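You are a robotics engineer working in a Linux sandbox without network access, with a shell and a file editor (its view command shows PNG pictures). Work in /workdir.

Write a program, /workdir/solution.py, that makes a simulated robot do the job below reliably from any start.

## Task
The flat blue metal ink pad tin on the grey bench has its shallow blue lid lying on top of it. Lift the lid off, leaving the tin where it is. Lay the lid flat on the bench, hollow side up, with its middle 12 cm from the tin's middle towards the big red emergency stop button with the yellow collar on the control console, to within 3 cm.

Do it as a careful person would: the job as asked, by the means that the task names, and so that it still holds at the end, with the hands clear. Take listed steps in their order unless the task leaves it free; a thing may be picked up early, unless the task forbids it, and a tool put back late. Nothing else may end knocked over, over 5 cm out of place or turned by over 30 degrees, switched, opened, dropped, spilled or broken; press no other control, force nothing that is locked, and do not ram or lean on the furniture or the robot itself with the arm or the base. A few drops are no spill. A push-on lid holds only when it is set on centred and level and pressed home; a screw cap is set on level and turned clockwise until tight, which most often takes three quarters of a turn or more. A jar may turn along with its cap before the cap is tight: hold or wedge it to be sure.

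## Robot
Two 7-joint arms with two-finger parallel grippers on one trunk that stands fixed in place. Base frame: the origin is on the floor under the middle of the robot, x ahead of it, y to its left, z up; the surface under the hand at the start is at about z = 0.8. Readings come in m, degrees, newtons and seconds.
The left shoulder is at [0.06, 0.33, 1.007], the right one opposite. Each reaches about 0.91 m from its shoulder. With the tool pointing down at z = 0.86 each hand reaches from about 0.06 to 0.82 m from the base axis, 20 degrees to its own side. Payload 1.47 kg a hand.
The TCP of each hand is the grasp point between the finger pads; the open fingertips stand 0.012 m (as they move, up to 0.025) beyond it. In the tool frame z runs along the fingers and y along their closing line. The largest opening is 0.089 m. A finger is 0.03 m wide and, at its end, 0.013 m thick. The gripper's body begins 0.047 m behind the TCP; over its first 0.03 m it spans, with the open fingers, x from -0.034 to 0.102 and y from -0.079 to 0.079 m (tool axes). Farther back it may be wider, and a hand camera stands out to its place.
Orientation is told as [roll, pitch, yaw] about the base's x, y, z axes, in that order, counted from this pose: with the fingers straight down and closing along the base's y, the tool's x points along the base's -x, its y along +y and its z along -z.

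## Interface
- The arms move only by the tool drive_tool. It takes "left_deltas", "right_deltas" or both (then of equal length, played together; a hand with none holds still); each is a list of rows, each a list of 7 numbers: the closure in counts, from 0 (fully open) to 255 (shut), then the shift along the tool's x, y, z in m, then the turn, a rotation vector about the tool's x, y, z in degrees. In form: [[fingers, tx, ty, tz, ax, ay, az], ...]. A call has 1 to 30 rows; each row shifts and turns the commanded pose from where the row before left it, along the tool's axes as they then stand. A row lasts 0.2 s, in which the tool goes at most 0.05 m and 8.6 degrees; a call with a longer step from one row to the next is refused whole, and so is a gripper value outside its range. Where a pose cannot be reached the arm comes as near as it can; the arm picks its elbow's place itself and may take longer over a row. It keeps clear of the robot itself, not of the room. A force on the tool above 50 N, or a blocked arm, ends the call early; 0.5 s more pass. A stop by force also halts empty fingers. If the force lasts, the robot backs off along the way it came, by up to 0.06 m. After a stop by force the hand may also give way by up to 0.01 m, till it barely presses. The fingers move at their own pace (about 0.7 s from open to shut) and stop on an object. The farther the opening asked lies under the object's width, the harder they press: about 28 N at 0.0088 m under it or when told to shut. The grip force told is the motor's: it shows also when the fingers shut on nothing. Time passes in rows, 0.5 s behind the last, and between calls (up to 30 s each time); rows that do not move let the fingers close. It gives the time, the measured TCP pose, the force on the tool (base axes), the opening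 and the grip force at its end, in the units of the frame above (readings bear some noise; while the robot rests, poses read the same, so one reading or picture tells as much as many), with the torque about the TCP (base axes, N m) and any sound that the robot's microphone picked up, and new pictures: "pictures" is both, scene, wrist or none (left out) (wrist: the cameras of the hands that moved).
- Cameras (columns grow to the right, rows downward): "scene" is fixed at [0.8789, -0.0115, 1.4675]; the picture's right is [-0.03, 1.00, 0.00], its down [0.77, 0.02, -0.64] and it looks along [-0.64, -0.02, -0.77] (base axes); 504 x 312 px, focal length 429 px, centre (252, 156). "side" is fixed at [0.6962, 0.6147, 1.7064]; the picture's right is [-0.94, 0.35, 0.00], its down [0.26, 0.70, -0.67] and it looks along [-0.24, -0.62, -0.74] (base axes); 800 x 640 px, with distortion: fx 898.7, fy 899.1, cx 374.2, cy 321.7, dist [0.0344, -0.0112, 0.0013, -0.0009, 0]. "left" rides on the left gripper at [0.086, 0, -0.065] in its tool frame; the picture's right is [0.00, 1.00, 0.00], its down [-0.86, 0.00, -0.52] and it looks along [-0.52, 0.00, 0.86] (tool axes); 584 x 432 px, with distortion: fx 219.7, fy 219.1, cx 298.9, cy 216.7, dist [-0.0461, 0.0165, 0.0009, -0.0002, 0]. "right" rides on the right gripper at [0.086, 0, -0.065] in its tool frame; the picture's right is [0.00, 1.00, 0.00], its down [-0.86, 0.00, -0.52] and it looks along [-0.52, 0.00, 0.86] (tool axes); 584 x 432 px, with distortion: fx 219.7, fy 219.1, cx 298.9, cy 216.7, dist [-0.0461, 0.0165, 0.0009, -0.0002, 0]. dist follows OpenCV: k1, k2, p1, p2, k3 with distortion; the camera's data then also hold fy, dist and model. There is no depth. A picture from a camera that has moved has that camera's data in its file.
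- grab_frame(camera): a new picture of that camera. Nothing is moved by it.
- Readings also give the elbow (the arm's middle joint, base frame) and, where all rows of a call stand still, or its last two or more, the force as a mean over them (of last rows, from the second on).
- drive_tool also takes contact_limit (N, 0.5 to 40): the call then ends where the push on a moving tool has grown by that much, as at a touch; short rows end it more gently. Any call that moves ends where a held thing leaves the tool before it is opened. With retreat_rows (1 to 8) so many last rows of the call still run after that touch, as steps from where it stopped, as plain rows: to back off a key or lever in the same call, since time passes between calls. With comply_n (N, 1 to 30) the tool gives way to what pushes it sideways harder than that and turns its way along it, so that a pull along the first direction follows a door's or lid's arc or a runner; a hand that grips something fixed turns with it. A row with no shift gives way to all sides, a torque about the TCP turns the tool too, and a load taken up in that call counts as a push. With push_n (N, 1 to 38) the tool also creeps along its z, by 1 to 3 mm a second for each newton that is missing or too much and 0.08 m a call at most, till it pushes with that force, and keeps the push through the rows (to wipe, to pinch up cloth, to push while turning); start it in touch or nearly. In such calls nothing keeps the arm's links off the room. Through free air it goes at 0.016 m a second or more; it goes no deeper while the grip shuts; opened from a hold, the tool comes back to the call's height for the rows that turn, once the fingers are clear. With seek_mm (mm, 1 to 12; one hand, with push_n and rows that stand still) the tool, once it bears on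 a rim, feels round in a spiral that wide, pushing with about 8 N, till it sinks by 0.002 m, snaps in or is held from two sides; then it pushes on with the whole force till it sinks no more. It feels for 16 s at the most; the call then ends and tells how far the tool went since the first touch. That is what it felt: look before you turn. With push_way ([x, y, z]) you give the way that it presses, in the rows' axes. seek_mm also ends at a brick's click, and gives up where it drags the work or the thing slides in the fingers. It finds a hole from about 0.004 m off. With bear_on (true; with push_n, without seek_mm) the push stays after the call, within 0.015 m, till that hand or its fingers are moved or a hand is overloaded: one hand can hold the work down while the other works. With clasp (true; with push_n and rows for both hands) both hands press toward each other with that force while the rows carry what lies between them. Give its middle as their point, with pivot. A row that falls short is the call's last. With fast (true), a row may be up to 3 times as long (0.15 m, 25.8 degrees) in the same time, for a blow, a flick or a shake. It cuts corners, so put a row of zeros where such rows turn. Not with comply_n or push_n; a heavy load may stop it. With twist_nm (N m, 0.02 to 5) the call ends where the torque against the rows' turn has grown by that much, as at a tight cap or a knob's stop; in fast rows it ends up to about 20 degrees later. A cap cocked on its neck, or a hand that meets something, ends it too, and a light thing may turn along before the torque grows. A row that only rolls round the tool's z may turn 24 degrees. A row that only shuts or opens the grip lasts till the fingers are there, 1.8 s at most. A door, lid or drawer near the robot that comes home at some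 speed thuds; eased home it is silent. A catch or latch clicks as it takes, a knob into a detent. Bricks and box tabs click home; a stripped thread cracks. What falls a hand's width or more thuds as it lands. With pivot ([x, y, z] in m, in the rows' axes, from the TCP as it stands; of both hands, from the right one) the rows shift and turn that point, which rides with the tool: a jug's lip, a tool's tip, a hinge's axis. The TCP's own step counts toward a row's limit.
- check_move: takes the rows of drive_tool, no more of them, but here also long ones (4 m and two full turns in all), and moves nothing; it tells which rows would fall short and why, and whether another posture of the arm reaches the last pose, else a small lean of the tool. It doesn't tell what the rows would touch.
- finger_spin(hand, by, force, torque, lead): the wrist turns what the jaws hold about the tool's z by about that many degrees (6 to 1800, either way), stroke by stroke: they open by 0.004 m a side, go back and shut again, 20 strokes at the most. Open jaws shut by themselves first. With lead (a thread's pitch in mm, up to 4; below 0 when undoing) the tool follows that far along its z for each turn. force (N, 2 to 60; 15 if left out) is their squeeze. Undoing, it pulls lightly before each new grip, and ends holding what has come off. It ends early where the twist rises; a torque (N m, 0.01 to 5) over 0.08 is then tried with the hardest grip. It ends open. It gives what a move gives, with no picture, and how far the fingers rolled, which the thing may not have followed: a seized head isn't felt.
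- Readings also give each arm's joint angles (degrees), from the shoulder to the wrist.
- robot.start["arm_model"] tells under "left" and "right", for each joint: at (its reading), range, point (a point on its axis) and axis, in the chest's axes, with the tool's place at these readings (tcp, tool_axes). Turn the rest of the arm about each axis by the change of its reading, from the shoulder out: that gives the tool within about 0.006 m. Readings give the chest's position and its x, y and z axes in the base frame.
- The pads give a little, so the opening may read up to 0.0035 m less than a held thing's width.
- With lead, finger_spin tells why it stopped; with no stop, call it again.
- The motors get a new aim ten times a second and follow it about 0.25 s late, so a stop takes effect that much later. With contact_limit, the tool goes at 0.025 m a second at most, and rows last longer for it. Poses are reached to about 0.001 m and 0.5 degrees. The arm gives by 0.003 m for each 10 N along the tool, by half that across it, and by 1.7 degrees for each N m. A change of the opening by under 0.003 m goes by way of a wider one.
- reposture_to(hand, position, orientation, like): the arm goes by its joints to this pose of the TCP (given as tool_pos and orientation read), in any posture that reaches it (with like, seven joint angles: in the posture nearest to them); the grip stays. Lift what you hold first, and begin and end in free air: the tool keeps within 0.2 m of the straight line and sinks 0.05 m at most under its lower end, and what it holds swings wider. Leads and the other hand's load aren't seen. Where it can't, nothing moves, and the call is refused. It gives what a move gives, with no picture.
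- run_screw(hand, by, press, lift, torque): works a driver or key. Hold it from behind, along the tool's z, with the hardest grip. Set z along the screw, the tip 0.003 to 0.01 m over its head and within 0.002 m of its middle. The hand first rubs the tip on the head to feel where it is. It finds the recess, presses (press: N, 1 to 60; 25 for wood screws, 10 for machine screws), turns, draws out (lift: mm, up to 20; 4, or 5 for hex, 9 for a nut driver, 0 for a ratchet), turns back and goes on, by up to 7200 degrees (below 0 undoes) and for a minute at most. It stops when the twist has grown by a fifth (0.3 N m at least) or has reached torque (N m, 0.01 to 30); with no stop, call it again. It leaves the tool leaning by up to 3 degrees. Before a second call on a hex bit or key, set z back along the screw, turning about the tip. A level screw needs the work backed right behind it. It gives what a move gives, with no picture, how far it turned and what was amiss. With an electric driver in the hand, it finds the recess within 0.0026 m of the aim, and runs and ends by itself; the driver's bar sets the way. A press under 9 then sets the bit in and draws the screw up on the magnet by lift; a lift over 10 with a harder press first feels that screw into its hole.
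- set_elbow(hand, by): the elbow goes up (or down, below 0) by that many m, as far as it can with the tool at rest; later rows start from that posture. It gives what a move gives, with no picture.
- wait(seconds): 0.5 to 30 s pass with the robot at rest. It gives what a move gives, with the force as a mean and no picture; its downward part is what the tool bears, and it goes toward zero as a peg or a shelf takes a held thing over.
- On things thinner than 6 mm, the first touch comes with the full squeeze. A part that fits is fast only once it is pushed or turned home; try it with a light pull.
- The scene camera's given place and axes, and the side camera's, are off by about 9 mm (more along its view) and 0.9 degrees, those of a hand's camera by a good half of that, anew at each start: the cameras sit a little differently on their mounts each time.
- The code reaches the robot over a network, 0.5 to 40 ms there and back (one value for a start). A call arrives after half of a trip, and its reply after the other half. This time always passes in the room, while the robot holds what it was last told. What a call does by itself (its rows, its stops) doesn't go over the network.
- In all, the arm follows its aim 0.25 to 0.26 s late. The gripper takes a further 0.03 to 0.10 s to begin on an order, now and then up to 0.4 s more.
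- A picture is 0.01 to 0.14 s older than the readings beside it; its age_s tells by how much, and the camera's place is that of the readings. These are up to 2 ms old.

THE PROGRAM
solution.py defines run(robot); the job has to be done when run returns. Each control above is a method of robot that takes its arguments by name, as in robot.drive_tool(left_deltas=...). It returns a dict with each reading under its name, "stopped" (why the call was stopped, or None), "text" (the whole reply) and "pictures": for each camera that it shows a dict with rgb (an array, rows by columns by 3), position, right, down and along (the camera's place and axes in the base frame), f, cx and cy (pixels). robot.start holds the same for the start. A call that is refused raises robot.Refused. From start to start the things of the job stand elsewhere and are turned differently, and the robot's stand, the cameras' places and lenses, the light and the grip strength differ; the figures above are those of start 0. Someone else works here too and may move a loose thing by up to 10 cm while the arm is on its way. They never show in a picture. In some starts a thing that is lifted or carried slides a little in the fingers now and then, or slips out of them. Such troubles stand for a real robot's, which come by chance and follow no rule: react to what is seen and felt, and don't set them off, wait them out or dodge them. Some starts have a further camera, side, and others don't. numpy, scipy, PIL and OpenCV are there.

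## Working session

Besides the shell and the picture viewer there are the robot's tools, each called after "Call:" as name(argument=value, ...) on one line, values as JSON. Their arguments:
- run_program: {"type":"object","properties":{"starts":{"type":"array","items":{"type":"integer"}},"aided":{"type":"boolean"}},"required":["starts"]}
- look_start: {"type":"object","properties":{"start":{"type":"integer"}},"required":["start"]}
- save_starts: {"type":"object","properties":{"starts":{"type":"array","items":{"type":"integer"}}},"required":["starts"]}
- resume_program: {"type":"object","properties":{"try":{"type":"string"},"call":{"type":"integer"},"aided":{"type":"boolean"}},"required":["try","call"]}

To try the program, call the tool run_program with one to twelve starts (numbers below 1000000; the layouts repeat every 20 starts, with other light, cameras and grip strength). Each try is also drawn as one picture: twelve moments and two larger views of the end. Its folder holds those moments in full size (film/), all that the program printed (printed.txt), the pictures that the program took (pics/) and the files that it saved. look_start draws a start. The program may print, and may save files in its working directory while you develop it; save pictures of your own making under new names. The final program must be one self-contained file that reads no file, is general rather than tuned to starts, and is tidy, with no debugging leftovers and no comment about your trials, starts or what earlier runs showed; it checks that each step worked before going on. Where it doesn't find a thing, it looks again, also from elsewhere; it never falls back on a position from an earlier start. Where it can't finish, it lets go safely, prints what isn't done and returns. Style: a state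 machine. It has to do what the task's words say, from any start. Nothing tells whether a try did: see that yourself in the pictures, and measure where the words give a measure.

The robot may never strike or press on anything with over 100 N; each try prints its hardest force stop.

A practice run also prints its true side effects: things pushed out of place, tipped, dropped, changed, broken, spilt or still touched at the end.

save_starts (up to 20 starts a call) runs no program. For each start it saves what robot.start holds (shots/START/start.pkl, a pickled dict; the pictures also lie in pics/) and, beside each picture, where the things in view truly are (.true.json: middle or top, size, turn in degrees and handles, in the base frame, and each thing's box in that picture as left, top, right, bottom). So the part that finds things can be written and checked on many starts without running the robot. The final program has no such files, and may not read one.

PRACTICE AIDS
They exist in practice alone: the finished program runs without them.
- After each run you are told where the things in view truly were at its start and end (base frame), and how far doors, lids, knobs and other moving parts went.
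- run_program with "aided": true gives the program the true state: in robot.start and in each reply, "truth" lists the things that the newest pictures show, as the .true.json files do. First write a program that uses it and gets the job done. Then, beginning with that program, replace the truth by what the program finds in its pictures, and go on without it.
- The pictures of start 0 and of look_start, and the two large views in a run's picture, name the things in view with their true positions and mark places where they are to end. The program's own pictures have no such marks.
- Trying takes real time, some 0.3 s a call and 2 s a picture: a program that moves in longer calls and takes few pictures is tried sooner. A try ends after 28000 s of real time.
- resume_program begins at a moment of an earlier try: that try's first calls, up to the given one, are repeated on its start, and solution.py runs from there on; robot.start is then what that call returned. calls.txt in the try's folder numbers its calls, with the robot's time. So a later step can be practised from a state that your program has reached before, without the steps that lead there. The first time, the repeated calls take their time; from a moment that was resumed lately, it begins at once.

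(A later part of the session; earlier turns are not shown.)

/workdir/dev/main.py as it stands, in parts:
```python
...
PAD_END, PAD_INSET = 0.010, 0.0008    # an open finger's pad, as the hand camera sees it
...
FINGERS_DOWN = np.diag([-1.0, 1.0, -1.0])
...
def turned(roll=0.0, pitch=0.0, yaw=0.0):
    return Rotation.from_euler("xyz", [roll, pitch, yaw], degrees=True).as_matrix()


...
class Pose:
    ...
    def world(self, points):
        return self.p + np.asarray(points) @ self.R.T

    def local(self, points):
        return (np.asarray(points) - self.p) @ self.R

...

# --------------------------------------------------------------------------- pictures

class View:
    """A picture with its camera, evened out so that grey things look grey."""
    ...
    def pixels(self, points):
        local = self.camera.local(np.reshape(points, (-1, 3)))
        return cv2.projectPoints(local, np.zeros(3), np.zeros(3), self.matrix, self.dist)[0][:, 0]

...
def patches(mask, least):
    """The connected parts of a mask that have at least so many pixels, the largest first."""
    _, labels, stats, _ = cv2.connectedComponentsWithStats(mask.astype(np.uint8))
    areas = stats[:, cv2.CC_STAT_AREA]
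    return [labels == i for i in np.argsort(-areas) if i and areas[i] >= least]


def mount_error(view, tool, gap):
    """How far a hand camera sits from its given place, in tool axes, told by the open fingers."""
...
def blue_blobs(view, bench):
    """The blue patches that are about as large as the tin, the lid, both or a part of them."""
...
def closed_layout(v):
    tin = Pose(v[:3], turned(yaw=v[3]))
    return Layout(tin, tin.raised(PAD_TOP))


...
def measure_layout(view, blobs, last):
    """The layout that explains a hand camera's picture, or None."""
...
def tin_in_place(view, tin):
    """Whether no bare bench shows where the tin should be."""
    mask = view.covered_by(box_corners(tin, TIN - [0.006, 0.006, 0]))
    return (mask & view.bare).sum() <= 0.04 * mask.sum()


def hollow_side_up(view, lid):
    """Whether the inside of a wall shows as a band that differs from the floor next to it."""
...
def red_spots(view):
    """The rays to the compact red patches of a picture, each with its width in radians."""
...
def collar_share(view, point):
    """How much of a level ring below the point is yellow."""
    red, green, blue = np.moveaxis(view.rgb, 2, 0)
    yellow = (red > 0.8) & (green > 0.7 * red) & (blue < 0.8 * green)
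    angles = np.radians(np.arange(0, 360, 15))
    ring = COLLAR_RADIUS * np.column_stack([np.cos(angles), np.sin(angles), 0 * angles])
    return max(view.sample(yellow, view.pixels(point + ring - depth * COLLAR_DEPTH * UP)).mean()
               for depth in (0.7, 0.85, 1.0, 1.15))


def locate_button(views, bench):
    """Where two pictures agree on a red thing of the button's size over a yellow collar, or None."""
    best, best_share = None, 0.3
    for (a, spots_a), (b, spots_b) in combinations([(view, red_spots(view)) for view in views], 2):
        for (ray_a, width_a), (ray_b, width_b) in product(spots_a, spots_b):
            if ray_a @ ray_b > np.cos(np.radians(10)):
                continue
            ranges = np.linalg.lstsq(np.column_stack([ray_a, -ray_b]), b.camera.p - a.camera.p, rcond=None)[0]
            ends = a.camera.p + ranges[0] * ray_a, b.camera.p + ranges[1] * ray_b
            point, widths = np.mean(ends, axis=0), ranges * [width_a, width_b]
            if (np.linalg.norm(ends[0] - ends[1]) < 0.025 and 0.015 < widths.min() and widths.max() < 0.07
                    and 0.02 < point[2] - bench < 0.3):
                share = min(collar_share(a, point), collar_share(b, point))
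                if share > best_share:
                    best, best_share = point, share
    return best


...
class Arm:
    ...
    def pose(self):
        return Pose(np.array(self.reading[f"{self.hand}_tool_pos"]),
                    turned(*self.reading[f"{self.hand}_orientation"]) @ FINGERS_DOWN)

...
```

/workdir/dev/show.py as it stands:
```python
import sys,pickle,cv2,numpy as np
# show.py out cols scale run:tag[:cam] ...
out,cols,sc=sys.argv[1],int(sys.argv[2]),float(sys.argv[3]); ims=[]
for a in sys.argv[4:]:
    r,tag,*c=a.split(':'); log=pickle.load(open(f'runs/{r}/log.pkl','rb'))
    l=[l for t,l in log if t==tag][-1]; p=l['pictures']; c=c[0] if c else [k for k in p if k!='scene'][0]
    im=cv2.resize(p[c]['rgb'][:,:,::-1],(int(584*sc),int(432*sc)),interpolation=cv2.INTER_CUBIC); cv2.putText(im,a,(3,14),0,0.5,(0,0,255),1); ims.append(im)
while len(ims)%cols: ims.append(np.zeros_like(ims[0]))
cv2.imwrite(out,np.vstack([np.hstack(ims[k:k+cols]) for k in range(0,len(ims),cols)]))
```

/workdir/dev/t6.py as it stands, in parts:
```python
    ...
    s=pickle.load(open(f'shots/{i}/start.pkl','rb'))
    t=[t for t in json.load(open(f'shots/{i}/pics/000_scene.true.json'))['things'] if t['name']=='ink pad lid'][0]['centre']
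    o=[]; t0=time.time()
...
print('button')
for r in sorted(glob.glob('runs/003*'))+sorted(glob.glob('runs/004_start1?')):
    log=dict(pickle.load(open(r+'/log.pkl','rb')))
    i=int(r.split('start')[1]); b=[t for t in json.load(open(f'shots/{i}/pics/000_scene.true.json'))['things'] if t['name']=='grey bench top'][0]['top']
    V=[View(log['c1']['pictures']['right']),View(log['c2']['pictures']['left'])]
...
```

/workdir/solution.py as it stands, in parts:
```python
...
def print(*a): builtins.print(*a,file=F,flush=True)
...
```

View /tmp/a.png

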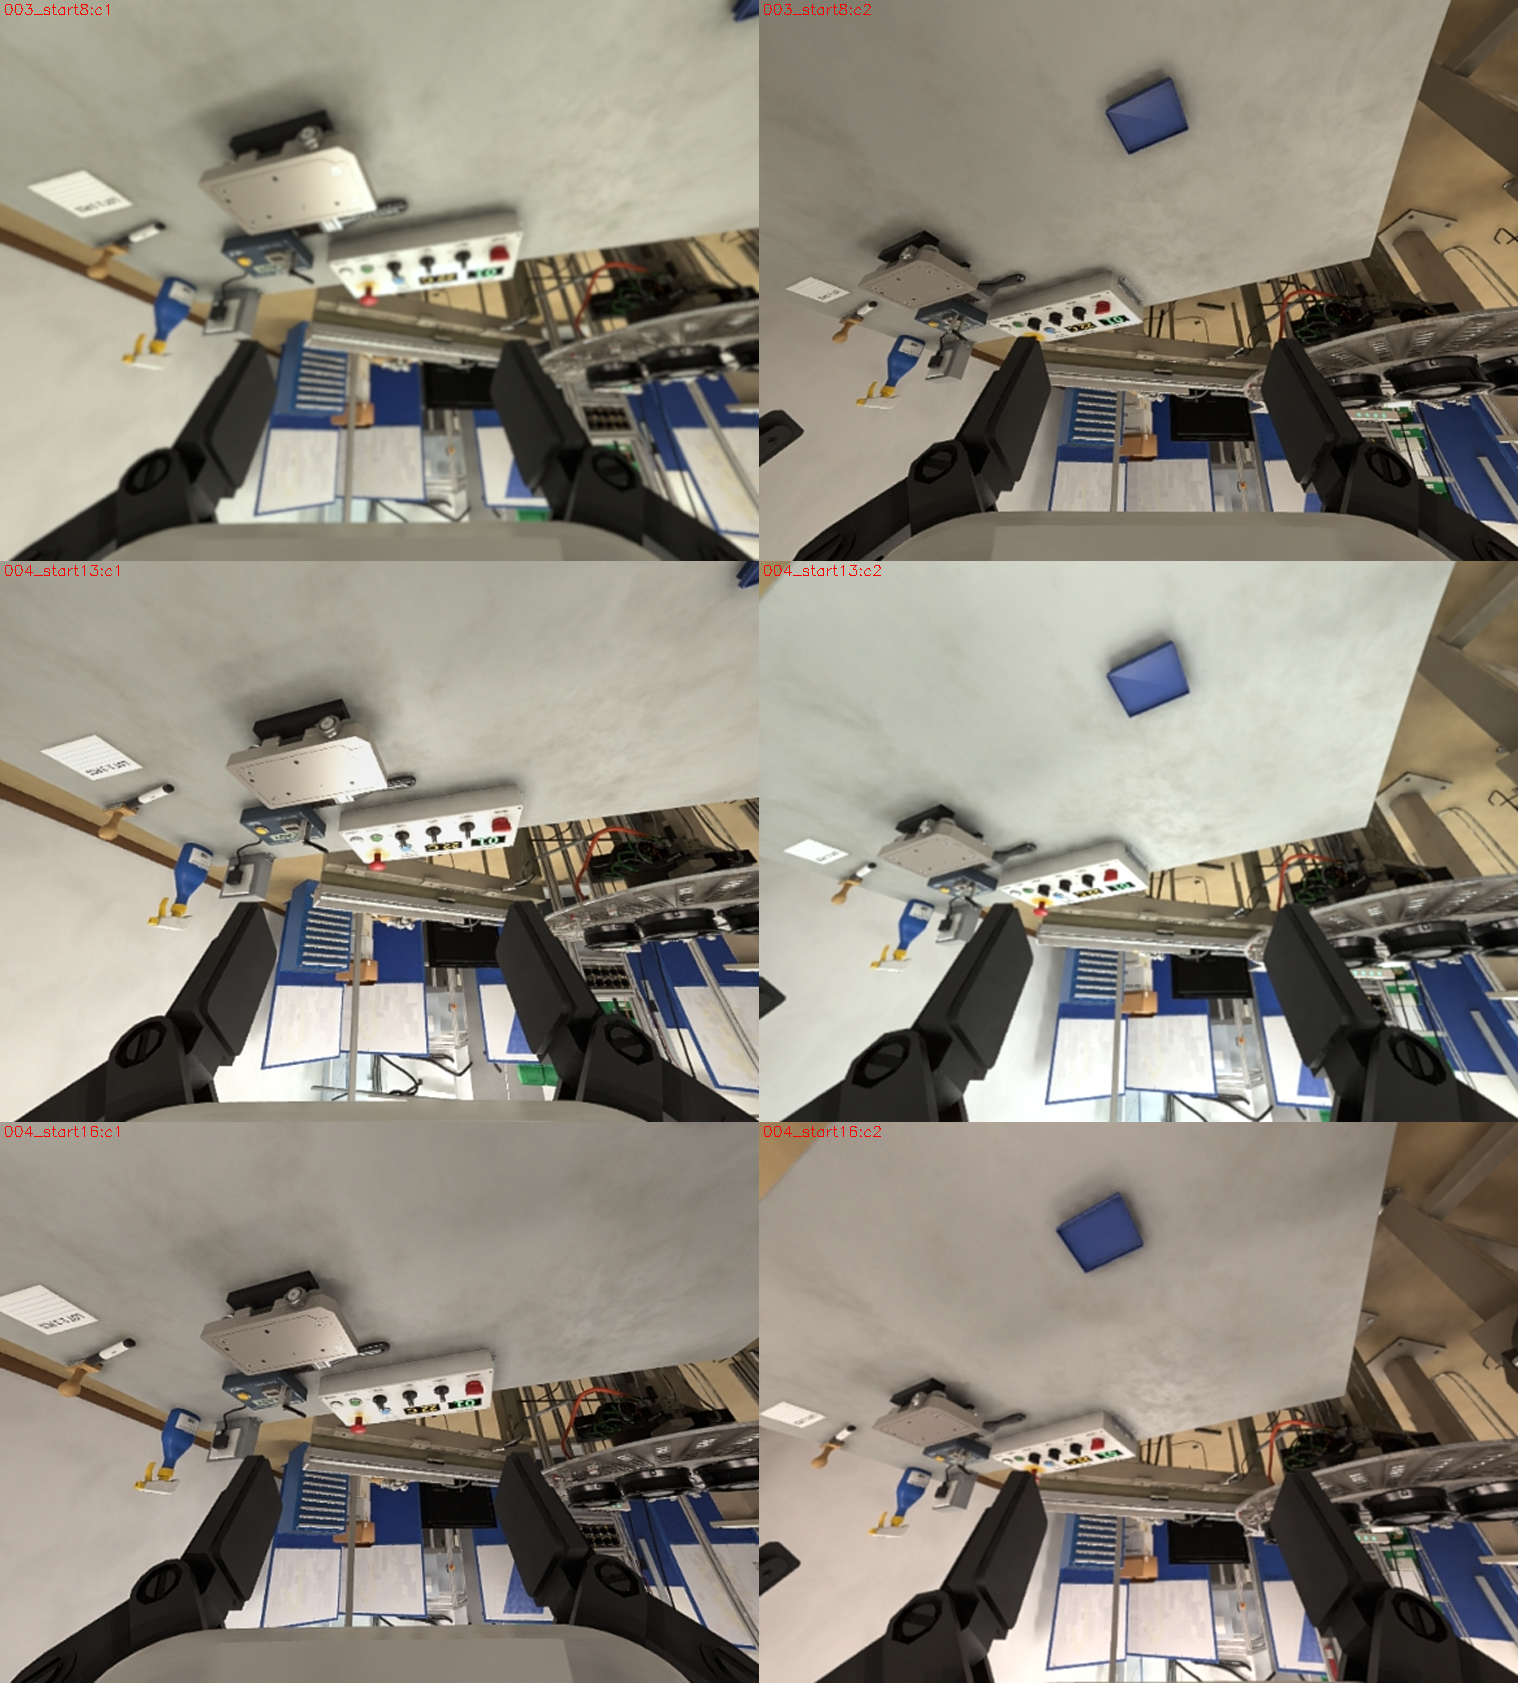

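```bash
cd /workdir && cat > dev/t7.py <<'E'
import sys; sys.path.insert(0,'dev')
from main import *
import pickle,glob,json
np.set_printoptions(suppress=True,precision=3,linewidth=200)
ims=[]
for r in sorted(glob.glob('runs/003*'))+sorted(glob.glob('runs/004_start1?')):
    log=dict(pickle.load(open(r+'/log.pkl','rb')))
    i=int(r.split('start')[1]); b=np.array([t for t in json.load(open(f'shots/{i}/pics/000_scene.true.json'))['things'] if t['name']=='grey bench top'][0]['top'])
    p=b+[0.285,-0.138,0.085]
    row=[]
    for tag,c in (('c1','right'),('c2','left')):
        P=log[tag]['pictures'][c]; v=View(P)
        u=v.pixels(p)[0].astype(int)
        crop=P['rgb'][u[1]-22:u[1]+14,u[0]-18:u[0]+18,::-1]
        im=cv2.resize(crop,None,fx=4,fy=4,interpolation=cv2.INTER_NEAREST); cv2.putText(im,f'{i} {collar_share(v,p):.2f}',(2,12),0,0.45,(255,0,0),1); ims.append(im)
        if i==13:
            print([(v.pixels(v.camera.p+ray)[0],w) for ray,w in red_spots(v)],u)
while len(ims)%10: ims.append(ims[0]*0)
cv2.imwrite('/tmp/a.png',np.vstack([np.hstack(ims[k:k+10]) for k in range(0,len(ims),10)]))
E
python dev/t7.py
```

```text
[(array([385.036, 202.755]), np.float64(0.04773822704461318)), (array([289.601, 233.063]), np.float64(0.03835298030576404)), (array([444.522, 248.951]), np.float64(0.026147303807637818))] [290 234]
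[(array([402.769, 240.374]), np.float64(0.03753396108891817)), (array([270.174, 241.516]), np.float64(0.03496197427341196)), (array([215.738, 269.048]), np.float64(0.03186162949476559))] [217 269]
```

View /tmp/a.png

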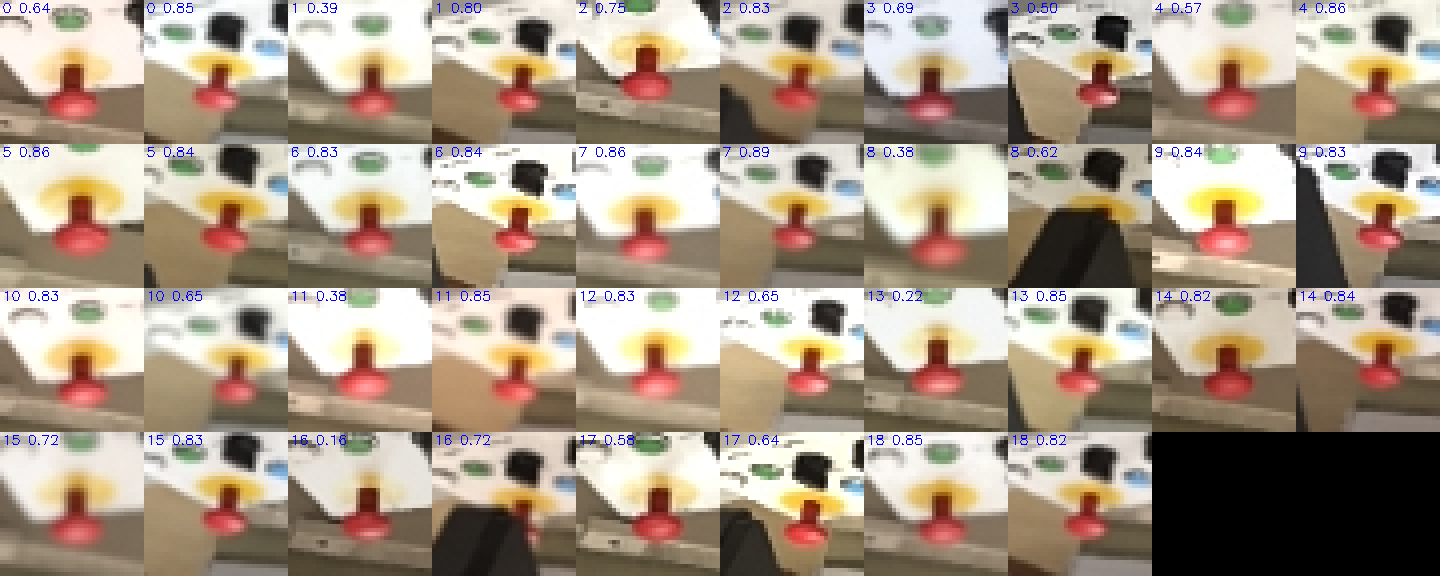

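```bash
cd /workdir && python - <<'E'
import re
s=open('dev/main.py').read()
s=s.replace("(blue < 0.8 * green)","(blue < 0.85 * green)")
s=s.replace("share = min(collar_share(a, point), collar_share(b, point))","share = (collar_share(a, point) + collar_share(b, point)) / 2")
s=s.replace("best, best_share = None, 0.3\n","best, best_share = None, 0.4\n")
open('dev/main.py','w').write(s)
E
cat > dev/t7.py <<'E'
import sys; sys.path.insert(0,'dev')
from main import *
import pickle,glob,json
np.set_printoptions(suppress=True,precision=3,linewidth=200)
def cands(views,bench=0.8):
    out=[]
    for (a, spots_a), (b, spots_b) in combinations([(view, red_spots(view)) for view in views], 2):
        for (ray_a, width_a), (ray_b, width_b) in product(spots_a, spots_b):
            if ray_a @ ray_b > np.cos(np.radians(10)): continue
            ranges = np.linalg.lstsq(np.column_stack([ray_a, -ray_b]), b.camera.p - a.camera.p, rcond=None)[0]
            ends = a.camera.p + ranges[0] * ray_a, b.camera.p + ranges[1] * ray_b
            point, widths = np.mean(ends, axis=0), ranges * [width_a, width_b]
            if (np.linalg.norm(ends[0] - ends[1]) < 0.025 and 0.015 < widths.min() and widths.max() < 0.07 and 0.02 < point[2] - bench < 0.3):
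                out.append((point,round(collar_share(a, point),2), round(collar_share(b, point),2)))
    return out
if __name__=='__main__':
  for r in sorted(glob.glob('runs/003*'))+sorted(glob.glob('runs/004_start1?')):
    log=dict(pickle.load(open(r+'/log.pkl','rb')))
    i=int(r.split('start')[1]); b=np.array([t for t in json.load(open(f'shots/{i}/pics/000_scene.true.json'))['things'] if t['name']=='grey bench top'][0]['top'])
    V=[View(log['c1']['pictures']['right']),View(log['c2']['pictures']['left'])]
    print(i,[(str(p-b),float(x),float(y)) for p,x,y in cands(V)])
E
python dev/t7.py
cat > dev/t8.py <<'E'
import sys; sys.path.insert(0,'dev')
from main import *
import pickle,glob,json,time
np.set_printoptions(suppress=True,precision=1,linewidth=200)
def tp(l,h='left'): return Pose(np.array(l[h+'_tool_pos']),turned(*l[h+'_orientation'])@FINGERS_DOWN)
def th(l,n):
    t=[t for t in l['truth'] if t['name']==n]; return t[0] if t else None
for r in sorted(glob.glob('runs/003*'))+sorted(glob.glob('runs/004*')):
    log=pickle.load(open(r+'/log.pkl','rb'))
    err=np.zeros(3); last=None; out=[]
    for tag,l in log:
        if tag not in('hover','near','down','lift','look','look2','look3'): continue
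        v=View(l['pictures']['left']); T=tp(l)
        t0=time.time()
        if tag in('hover','near','look'):
            e=mount_error(v,T,l['left_finger_gap'])
            if e is not None: err=e
            else: out.append('NOCAL')
        v.camera.p+=T.R@err
        lid,tin=th(l,'ink pad lid'),th(l,'ink pad')
        if last is None: last=closed_layout(np.array([*lid['centre'][:2],0.8,90.]))
        if tag=='lift': out.append(f'tin_in_place {tin_in_place(v,last.tin)}'); continue
        blobs=[b for b in blue_blobs(v,last.bench) if np.linalg.norm(b.pose.p-last.middle)<0.25]
        L=measure_layout(v,blobs,last)
        if L is None: out.append(f'{tag} NONE'); continue
        if tag in('hover','near'): last=L
        s=f"{tag} {(L.lid.world([0,0,.004])-lid['centre'])*1000} y{(L.lid.yaw-lid['yaw']+90)%180-90:.0f} t{L.lid.tilt:.0f}/{lid['tilt']:.0f}"
        if tag.startswith('look'): s+=f" tin{(L.tin.p[:2]-tin['centre'][:2])*1000} {hollow_side_up(v,L.lid)}"
        out.append(s+f' {time.time()-t0:.1f}s')
    print(r[5:],' | '.join(out))
E
python dev/t8.py
```

```text
0 [('[0.206 0.133 0.071]', 0.0, 0.0), ('[ 0.28  -0.14   0.091]', 0.8299999833106995, 0.8899999856948853)]
1 [('[0.22  0.143 0.068]', 0.0, 0.0), ('[ 0.294 -0.133  0.088]', 0.800000011920929, 0.8600000143051147)]
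2 [('[0.212 0.134 0.061]', 0.0, 0.0), ('[ 0.286 -0.143  0.081]', 0.8199999928474426, 0.8299999833106995)]
3 [('[0.23  0.139 0.06 ]', 0.0, 0.0), ('[0.031 0.253 0.177]', 0.0, 0.0), ('[ 0.325 -0.158  0.07 ]', 0.8700000047683716, 0.8399999737739563)]
4 [('[0.215 0.139 0.068]', 0.0, 0.0), ('[ 0.29  -0.138  0.091]', 0.8600000143051147, 0.8600000143051147)]
5 [('[0.203 0.143 0.069]', 0.0, 0.0), ('[ 0.285 -0.134  0.085]', 0.8700000047683716, 0.8700000047683716)]
6 [('[0.208 0.143 0.068]', 0.0, 0.0), ('[ 0.288 -0.133  0.086]', 0.8500000238418579, 0.8600000143051147)]
7 [('[0.206 0.133 0.067]', 0.0, 0.0), ('[ 0.286 -0.144  0.086]', 0.8700000047683716, 0.8999999761581421)]
8 [('[0.225 0.136 0.06 ]', 0.0, 0.0)]
9 [('[0.216 0.139 0.059]', 0.0, 0.0), ('[ 0.304 -0.147  0.076]', 0.8299999833106995, 0.8500000238418579)]
10 [('[0.217 0.145 0.069]', 0.0, 0.0), ('[ 0.303 -0.136  0.086]', 0.8399999737739563, 0.9200000166893005)]
11 [('[0.213 0.137 0.066]', 0.0, 0.0), ('[ 0.293 -0.141  0.084]', 0.699999988079071, 0.8700000047683716)]
12 [('[0.216 0.146 0.064]', 0.0, 0.0), ('[ 0.297 -0.137  0.078]', 0.8799999952316284, 0.8700000047683716)]
13 [('[0.203 0.137 0.065]', 0.0, 0.0), ('[ 0.273 -0.137  0.086]', 0.5600000023841858, 0.8700000047683716)]
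14 [('[0.214 0.14  0.06 ]', 0.0, 0.0), ('[ 0.296 -0.139  0.079]', 0.8100000023841858, 0.8600000143051147)]
15 [('[0.208 0.141 0.067]', 0.0, 0.0), ('[ 0.288 -0.137  0.084]', 0.8799999952316284, 0.8299999833106995)]
16 [('[0.051 0.266 0.179]', 0.20999999344348907, 0.0), ('[0.22  0.138 0.059]', 0.0, 0.0)]
17 [('[0.214 0.143 0.067]', 0.0, 0.0), ('[ 0.299 -0.138  0.083]', 0.8500000238418579, 0.8600000143051147)]
18 [('[0.211 0.137 0.067]', 0.0, 0.0), ('[ 0.286 -0.137  0.086]', 0.8500000238418579, 0.8399999737739563)]
003_start0 NOCAL | hover [ 7.8  2.6 -2.5] y-1 t0/0 0.1s | near [-0.   0.7 -0.6] y-1 t0/0 0.1s | down [-0.2  0.8 -0.1] y-1 t0/0 0.0s | tin_in_place True | NOCAL | look [ 0.9 -1.3 -4.7] y-1 t0/0 tin[0.9 1.6] True 0.3s
003_start1 NOCAL | hover [-6.1 -7.6  9.8] y-0 t0/0 0.1s | near [-0.  -0.1  0.3] y-0 t0/0 0.1s | down [0.  0.5 0.9] y-0 t0/0 0.0s | tin_in_place True | NOCAL | look [-0.9  0.1 -2.8] y-0 t0/0 tin[-1.6  0.7] True 0.2s
003_start2 NOCAL | hover [ 1.6 -2.5 -0. ] y-0 t0/0 0.2s | near [ 0.1 -0.3 -0.6] y-0 t0/0 0.1s | down [ 0.   0.5 -0. ] y-0 t0/0 0.0s | tin_in_place True | NOCAL | look [ 1.7 -1.7 -4.1] y-0 t0/0 tin[ 1.7 -0.2] True 0.6s
003_start3 NOCAL | hover [-0.3 -1.3 -2.7] y0 t0/0 0.1s | near [-0.1 -0.2  0.4] y0 t0/0 0.1s | down [ 0.2 -0.   1.1] y0 t0/0 0.0s | tin_in_place True | NOCAL | look [-0.3 -0.9  0.3] y-0 t0/0 tin[ 0.  -1.5] True 0.2s
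003_start4 NOCAL | hover [-2.1 -1.1  3.4] y0 t0/0 0.1s | near [ 0.3 -0.1  0.2] y-0 t0/0 0.1s | down [-0.2  0.2  0. ] y0 t0/0 0.0s | tin_in_place True | NOCAL | look [ 1.3 -0.2 -4.1] y0 t0/0 tin[0.3 1.7] True 0.3s
003_start5 NOCAL | hover [ 1.2  4.6 -2.8] y-1 t0/0 0.1s | near [-0.8  0.3 -1.3] y-1 t0/0 0.1s | down [ 0.1 -0.1  0.4] y-1 t0/0 0.0s | tin_in_place True | NOCAL | look [-1.1 -2.5 -3.7] y-1 t0/0 tin[-0.6  0.2] True 0.4s
003_start6 NOCAL | hover [ 0.5  0.3 -2.8] y0 t0/0 0.1s | near [ 0.1 -0.2 -0.2] y0 t0/0 0.1s | down [0.2 0.2 0.4] y0 t0/0 0.0s | tin_in_place True | NOCAL | look [ 1.3 -1.8 -4.3] y0 t0/0 tin[0.3 0.1] True 0.6s
003_start7 NOCAL | hover [ 8.   1.6 -9.1] y-0 t0/0 0.1s | near [ 0.1  0.1 -0.2] y-0 t0/0 0.1s | down [0.2 0.6 0.2] y0 t0/0 0.0s | tin_in_place True | NOCAL | look [ 0.2 -1.5 -2. ] y-0 t0/0 tin[ 0.5 -0. ] True 0.3s
003_start8 NOCAL | hover [-2.4  1.5 -7. ] y-1 t0/0 0.1s | near [0.4 0.4 0.2] y-0 t0/0 0.1s | down [ 0.2 -0.   0.6] y-0 t0/0 0.0s | tin_in_place True | NOCAL | look [-0.5 -0.1 -1.1] y-1 t15/14 tin[-0.9  1.9] True 0.2s
003_start9 NOCAL | hover [-0.8 -5.3 -8.5] y0 t0/0 0.1s | near [0.5 1.5 1.2] y0 t0/0 0.1s | down [0.1 0.7 0.1] y0 t0/0 0.0s | tin_in_place True | NOCAL | look [-0.1 -1.7 -2.9] y0 t0/0 tin[-0.6  0.2] True 0.5s
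004_start1 NOCAL | hover [-6.  -8.1  9.7] y-0 t0/0 0.1s | near [-0.3 -0.2  0.2] y-0 t0/0 0.1s | down [0.3 0.3 0.6] y-0 t0/0 0.0s | tin_in_place True | NOCAL | look [ 0.2 -0.4 -3.1] y-0 t0/0 tin[-0.8  1.3] True 0.3s | look2 [ 0.2 -0.4 -3.5] y0 t0/0 tin[-1.1  3. ] True 0.4s | look3 [-0.3 -0.1 -3.4] y-0 t0/0 tin[-3.4  4.1] True 0.5s
004_start10 NOCAL | hover [-3.   0.5 -5. ] y0 t0/0 0.1s | near [0.7 0.1 1.6] y0 t0/0 0.1s | down [ 0.2 -0.2  1.1] y0 t0/0 0.0s | tin_in_place True | NOCAL | look [ 0.9 -1.1 -3.1] y0 t0/0 tin[-0.6  1.7] True 0.3s | look2 [ 0.4 -0.5 -3.8] y0 t0/0 tin[-1.   3.5] True 0.5s | look3 [ 0.2 -1.  -4.6] y0 t0/0 tin[-2.4  4.1] True 0.2s
004_start11 NOCAL | hover [ 4.2  4.7 -0.9] y0 t0/0 0.1s | near [-0.   0.3 -0.3] y-0 t0/0 0.1s | down [-0.6  0.2 -0.2] y0 t0/0 0.0s | tin_in_place True | NOCAL | look [ 0.3 -1.3 -4.1] y0 t0/0 tin[0.1 1.3] True 0.5s | look2 [-0.2 -1.2 -3.9] y-0 t0/0 tin[-0.6  3.3] True 0.5s | look3 [-0.5 -0.9 -5.5] y-0 t0/0 tin[-3.1  4.7] True 0.3s
004_start12 NOCAL | hover [-6.2  5.1 -0.2] y-0 t0/0 0.1s | NOCAL | near [-6.1  5.4  0.9] y-0 t0/0 0.1s | down [-6.   5.7  0.8] y-0 t0/0 0.0s | tin_in_place True | NOCAL | look [-6.3  5.5 -0.6] y-0 t0/0 tin[-6.3  5.5] True 0.1s | look2 [-6.6  4.8  0.6] y-0 t0/0 tin[-6.6  4.8] True 0.1s | look3 [-6.7  5.6  1.5] y-0 t0/0 tin[-6.7  5.6] True 0.1s
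004_start13 NOCAL | hover [ 1.6 -5.5  1. ] y-1 t0/0 0.1s | near [ 0.3 -0.2 -0.4] y-1 t0/0 0.1s | down [0.4 0.2 0.2] y-1 t0/0 0.0s | tin_in_place True | NOCAL | look [ 1.7 -2.2 -4.8] y-1 t0/0 tin[1.5 0.7] True 0.3s | look2 [ 1.  -1.4 -4.5] y-0 t0/0 tin[0.7 3.5] True 0.5s | look3 [ 0.9 -1.1 -6. ] y-1 t0/0 tin[-1.4  4.4] True 0.4s
004_start14 NOCAL | hover [ -1.3  -4.7 -11. ] y0 t0/0 0.4s | near [ 0.1 -0.3  0.4] y0 t0/0 0.1s | down [-0.   0.3  0.7] y0 t0/0 0.0s | tin_in_place True | NOCAL | look [ 1.5 -1.1 -3.8] y-0 t0/0 tin[0.1 0.9] True 0.3s | look2 [ 0.9 -0.7 -3.9] y-0 t0/0 tin[-0.8  2.9] True 0.5s | look3 [ 1.7 -1.3  6.7] y0 t0/0 tin[-1.9  3.3] True 0.5s
004_start15 NOCAL | hover [ 0.8 -0.8 -4. ] y-0 t0/0 0.1s | near [ 0.7  0.2 -0.2] y-0 t0/0 0.1s | down [-0.3 -0.   0.7] y-0 t0/0 0.0s | tin_in_place True | NOCAL | look [-0.4 -2.4 -5.9] y-0 t0/0 tin[-1.3  0. ] True 0.3s | look2 [ 2.  -2.  -3.8] y-0 t0/0 tin[0.6 2.3] True 0.6s | look3 [ 0.  -1.9  5.3] y-0 t0/0 tin[-3.4  3.5] True 0.6s
004_start16 NOCAL | hover [-5.3  1.3 -0.8] y0 t0/0 0.1s | near [ 0.  -0.1 -0.1] y0 t0/0 0.1s | down [-0.3  0.   0.6] y0 t0/0 0.0s | tin_in_place True | NOCAL | look [ 1.1 -1.1 -4.2] y0 t0/0 tin[-0.2  1.2] True 0.6s | look2 [ 1.  -1.3 -2.3] y0 t0/0 tin[-0.1  2.2] True 0.5s | look3 [ 0.5 -1.4 -2.2] y0 t0/0 tin[-1.   1.8] True 0.5s
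004_start17 NOCAL | hover [ 2.2  3.2 -3. ] y0 t0/0 0.1s | near [ 0.1 -0.1  0.6] y0 t0/0 0.1s | down [0.  0.1 1.3] y0 t0/0 0.0s | tin_in_place True | NOCAL | look [ 0.7 -1.5 -2.4] y1 t0/0 tin[-0.2  0.3] True 0.3s | look2 [ 1.4 -1.   1.1] y0 t0/0 tin[0.8 2. ] True 0.4s | look3 [-0.1 -0.2 -2.8] y0 t0/0 tin[-1.6  3.1] True 0.3s
004_start18 NOCAL | hover [  3.  -10.6   4.7] y0 t0/0 0.1s | near [ 0.5 -0.5  0.3] y0 t0/0 0.1s | down [-0.4  0.3 -0.2] y0 t0/0 0.0s | tin_in_place True | NOCAL | look [ 0.7 -2.1 -6.2] y0 t0/0 tin[-0.1  0.3] True 0.3s | look2 [ 1.  -1.7 -2.9] y-0 t0/0 tin[0.1 2.2] True 0.4s | look3 [ 0.2 -1.1 -5.3] y-0 t0/0 tin[-2.5  2.9] True 0.2s
004_start3 NOCAL | hover [-0.4 -1.2 -2.7] y0 t0/0 0.1s | near [ 0.2 -0.6  0.9] y0 t0/0 0.1s | down [ 0.1 -0.1  1.1] y0 t0/0 0.0s | tin_in_place True | NOCAL | look [-0.4 -0.8 -3.3] y1 t0/0 tin[-1.1  0.9] True 0.5s | look2 [-0.5 -1.1 -2.2] y0 t0/0 tin[-1.5  2.1] True 0.4s | look3 [-0.7 -1.2 -3.3] y0 t0/0 tin[-3.1  2.7] True 0.2s
004_start8 NOCAL | hover [-2.7  1.5 -7.8] y-1 t0/0 0.1s | near [-0.6  0.2 -0.7] y-1 t0/0 0.1s | down [0.4 0.2 0.2] y-0 t0/0 0.0s | tin_in_place True | NOCAL | look [-1.1 -1.4 -3.8] y-0 t0/0 tin[-0.4  1.3] True 0.6s | look2 [ 0.7 -1.2 -0.7] y-0 t0/0 tin[1.1 2.3] True 0.3s | look3 [-0.4 -1.8 -2.5] y-1 t0/0 tin[-1.7  3.3] True 0.2s
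```

```bash
cd /workdir && cat dev/t5.py | head -80; python dev/show.py /tmp/a.png 2 1.3 003_start0:hover 003_start0:near 004_start12:near 004_start13:look
```

```text
import sys; sys.path.insert(0,'dev')
from vis import *
import pickle,glob,copy
np.set_printoptions(suppress=True,precision=1,linewidth=200)
def lidfit(v,t,th=0.009):
    b=blueness(v); n,lab=cv2.connectedComponents((b>0.15).astype(np.uint8)); u=v.pixels(t)[0].astype(int)
    f=v.flat(edge_points(v,lab==lab[u[1],u[0]]))
    def res(p):
        R=Rz(p[3]); return np.minimum(sdist(v,f,box(p[:3]+[0,0,0.011],R,LID)),sdist(v,f,box(p[:3],R,[.082,.058,th])))
    s=least_squares(res,[t[0],t[1],0.8,np.pi/2],loss='soft_l1',f_scale=.5,x_scale=[.001,.001,.001,.02])
    return (s.x[:3]-[t[0],t[1],0.8])*1000,np.degrees(s.x[3])-90,np.median(abs(s.fun)),len(f)
def fingerpts(v,p,R,gap):
    g=v.rgb.max(2); dark=((cv2.GaussianBlur(g,(0,0),1)<75)&(blueness(v)<0.15)).astype(np.uint8)
    out=[]
    for side in(-1,1):
        tip=v.pixels(p+R@[0.0,side*(gap/2+0.003),0.004])[0]
        yy,xx=np.mgrid[:g.shape[0],:g.shape[1]]; m=dark*(np.hypot(xx-tip[0],yy-tip[1])<75)
        n,lab,st,_=cv2.connectedComponentsWithStats(m); e=edge_points(v,lab==1+np.argmax(st[1:,4]),400)
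        top=e[:,1].min(); inner=e[np.argmax(-side*e[:,0])]
        topx=e[e[:,1]<top+1.5,0].mean()
        keep=(-side*(e[:,0]-topx)>-2)&(e[:,1]<inner[1]+18)
        out.append(e[keep])
    return out
def fres(v,F,p,R,gap,sh,m):
    w=copy.copy(v); w.origin=v.origin+R@sh
    r=[]
    for side,f in zip((-1,1),F):
        C=np.array([[a,side*(gap/2+m[3]+b),z] for a in(m[0],m[1]) for b in(0,0.008) for z in(-0.03,m[2])])
        r.append(sdist(w,f,p+C@R.T))
    return np.concatenate(r)
D=[]
for r in sorted(glob.glob('runs/003*'))+sorted(glob.glob('runs/004_start1?')):
    if r.endswith('12'): continue
    log=dict(pickle.load(open(r+'/log.pkl','rb')))
    l=log['near']; v=View(l['pictures']['left']); t=np.array([t for t in l['truth'] if t['name']=='ink pad lid'][0]['centre'])
    p,R=toolpose(l,'left'); gap=l['left_finger_gap']
    e=lidfit(v,t); F=[v.flat(f) for f in fingerpts(v,p,R,gap)]
    D.append((r,log,v,F,p,R,gap,R.T@(-e[0]/1000),t))
s=least_squares(lambda m:np.concatenate([fres(v,F,p,R,gap,sh,m) for r,log,v,F,p,R,gap,sh,t in D]),[-.015,.015,.012,0],loss='soft_l1',x_scale=.001)
print(s.x*1000)
for m in [s.x,[-.015,.015,.012,0]]:
  E=[]
  for r,log,v,F,p,R,gap,sh,t in D:
    o=least_squares(lambda x:fres(v,F,p,R,gap,x,m),np.zeros(3),loss='soft_l1',f_scale=.5,x_scale=.001)
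    row=[]
    for tag in['hover','near','down']:
        w=View(log[tag]['pictures']['left']); w.origin=w.origin+R@o.x; e=lidfit(w,t); row.append(np.r_[e[0],e[1],e[2]])
    E.append(np.concatenate(row))
    if m is s.x: print(r[5:],o.x*1000,round(np.median(abs(o.fun)),2),len(o.fun),*row)
  print(np.mean(E,0),np.std(E,0),sep='\n')
```

View /tmp/a.png

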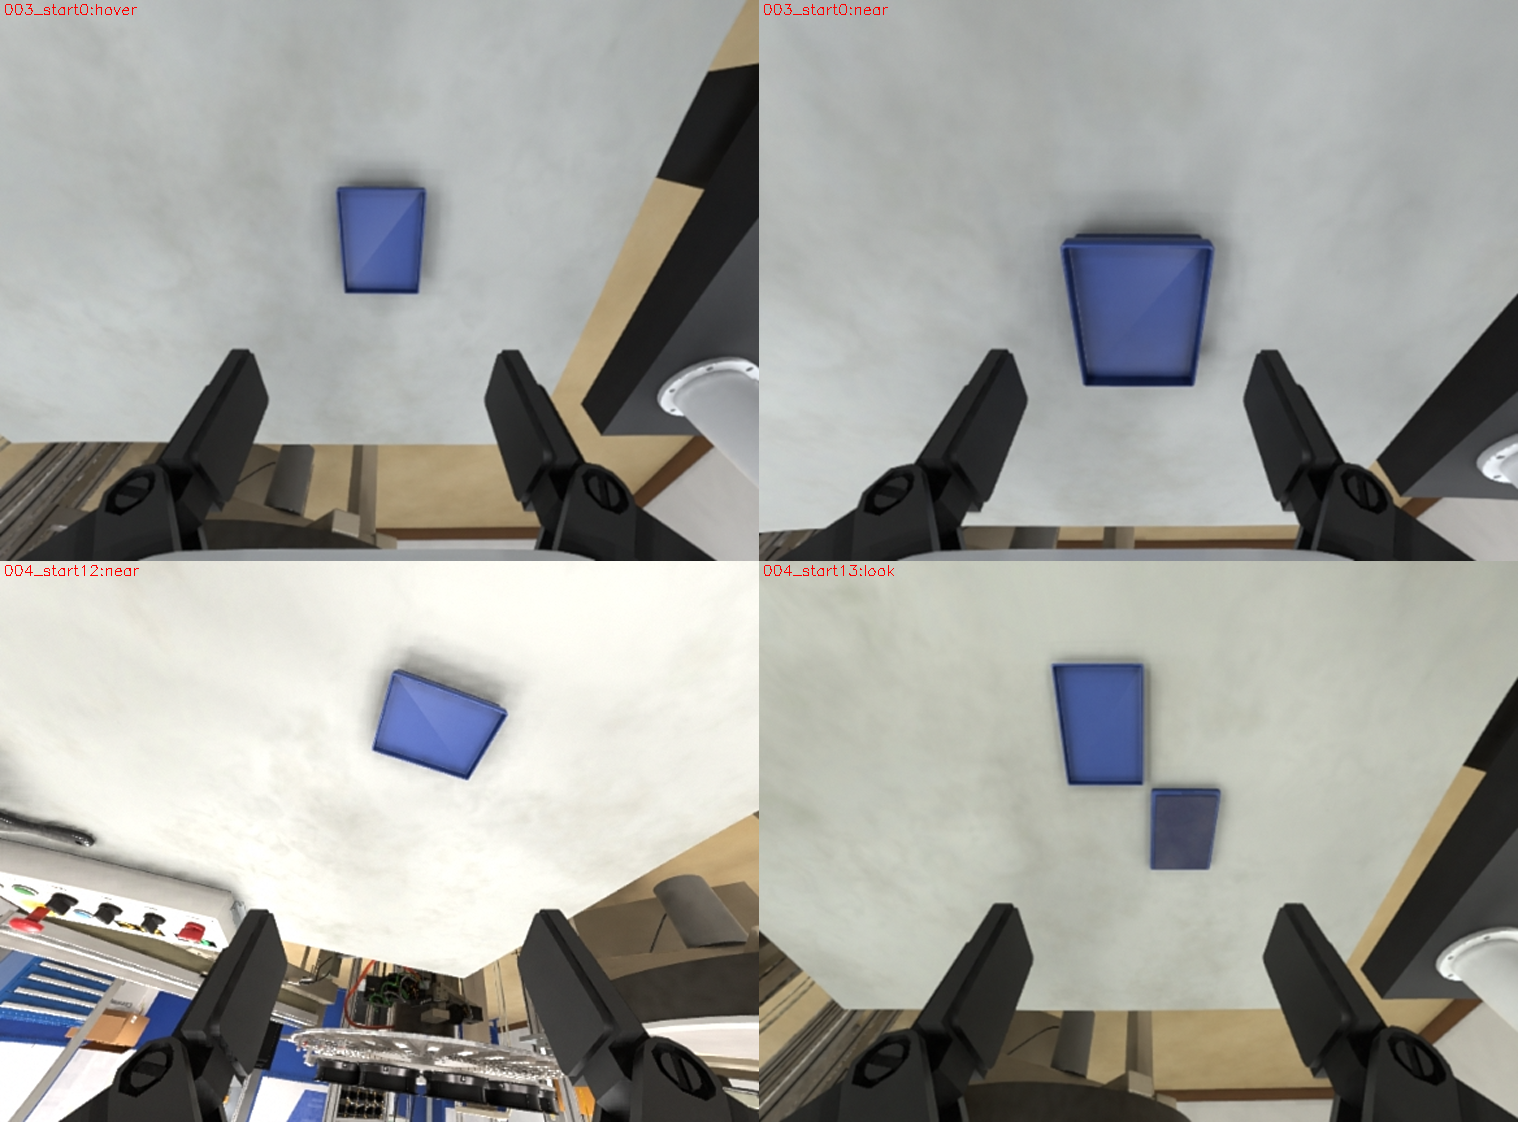

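```bash
cd /workdir && cat > dev/t9.py <<'E'
import sys; sys.path.insert(0,'dev')
from main import *
import pickle,glob,json,time
np.set_printoptions(suppress=True,precision=1,linewidth=200)
def tp(l,h='left'): return Pose(np.array(l[h+'_tool_pos']),turned(*l[h+'_orientation'])@FINGERS_DOWN)
ims=[]
for r,tag in (('003_start0','hover'),('003_start0','near'),('004_start13','look'),('004_start14','hover')):
    l=dict(pickle.load(open(f'runs/{r}/log.pkl','rb')))[tag]
    view=View(l['pictures']['left']); tool=tp(l); gap=l['left_finger_gap']
    print(tool.local(view.camera.p)*1000,gap)
    im=cv2.resize(l['pictures']['left']['rgb'][:,:,::-1],None,fx=2,fy=2)
    rows, columns = np.indices(view.dark.shape)
    for side in (-1, 1):
        face = gap / 2 + PAD_INSET
        column, row = view.pixels(tool.world([0, side * face, 0]))[0]
        found = patches(view.dark & (np.hypot(columns - column, rows - row) < 75), 500)
        edge = view.edge(found[0], 400) if found else []
        for e in edge: cv2.circle(im,tuple((e*2+.5).astype(int)),1,(0,0,255),-1)
        inward = -side * edge[:, 0]
        tip = edge[:, 1] < edge[:, 1].min() + 1.5
        edge = edge[(inward > inward[tip].mean() - 2) & (edge[:, 1] < edge[inward.argmax(), 1] + 18)]
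        for e in edge: cv2.circle(im,tuple((e*2+.5).astype(int)),1,(0,255,0),-1)
        print(len(edge))
    ims.append(im[450:,200:1000])
cv2.imwrite('/tmp/a.png',np.vstack([np.hstack(ims[:2]),np.hstack(ims[2:])]))
E
python dev/t9.py
```

```text
[ 86.8  -1.2 -65.2] 0.0886
151
61
[ 86.9  -1.3 -65.4] 0.0886
64
63
[ 86.9  -0.7 -65.2] 0.0887
164
67
[ 87.4  -0.1 -65.3] 0.089
157
65
```

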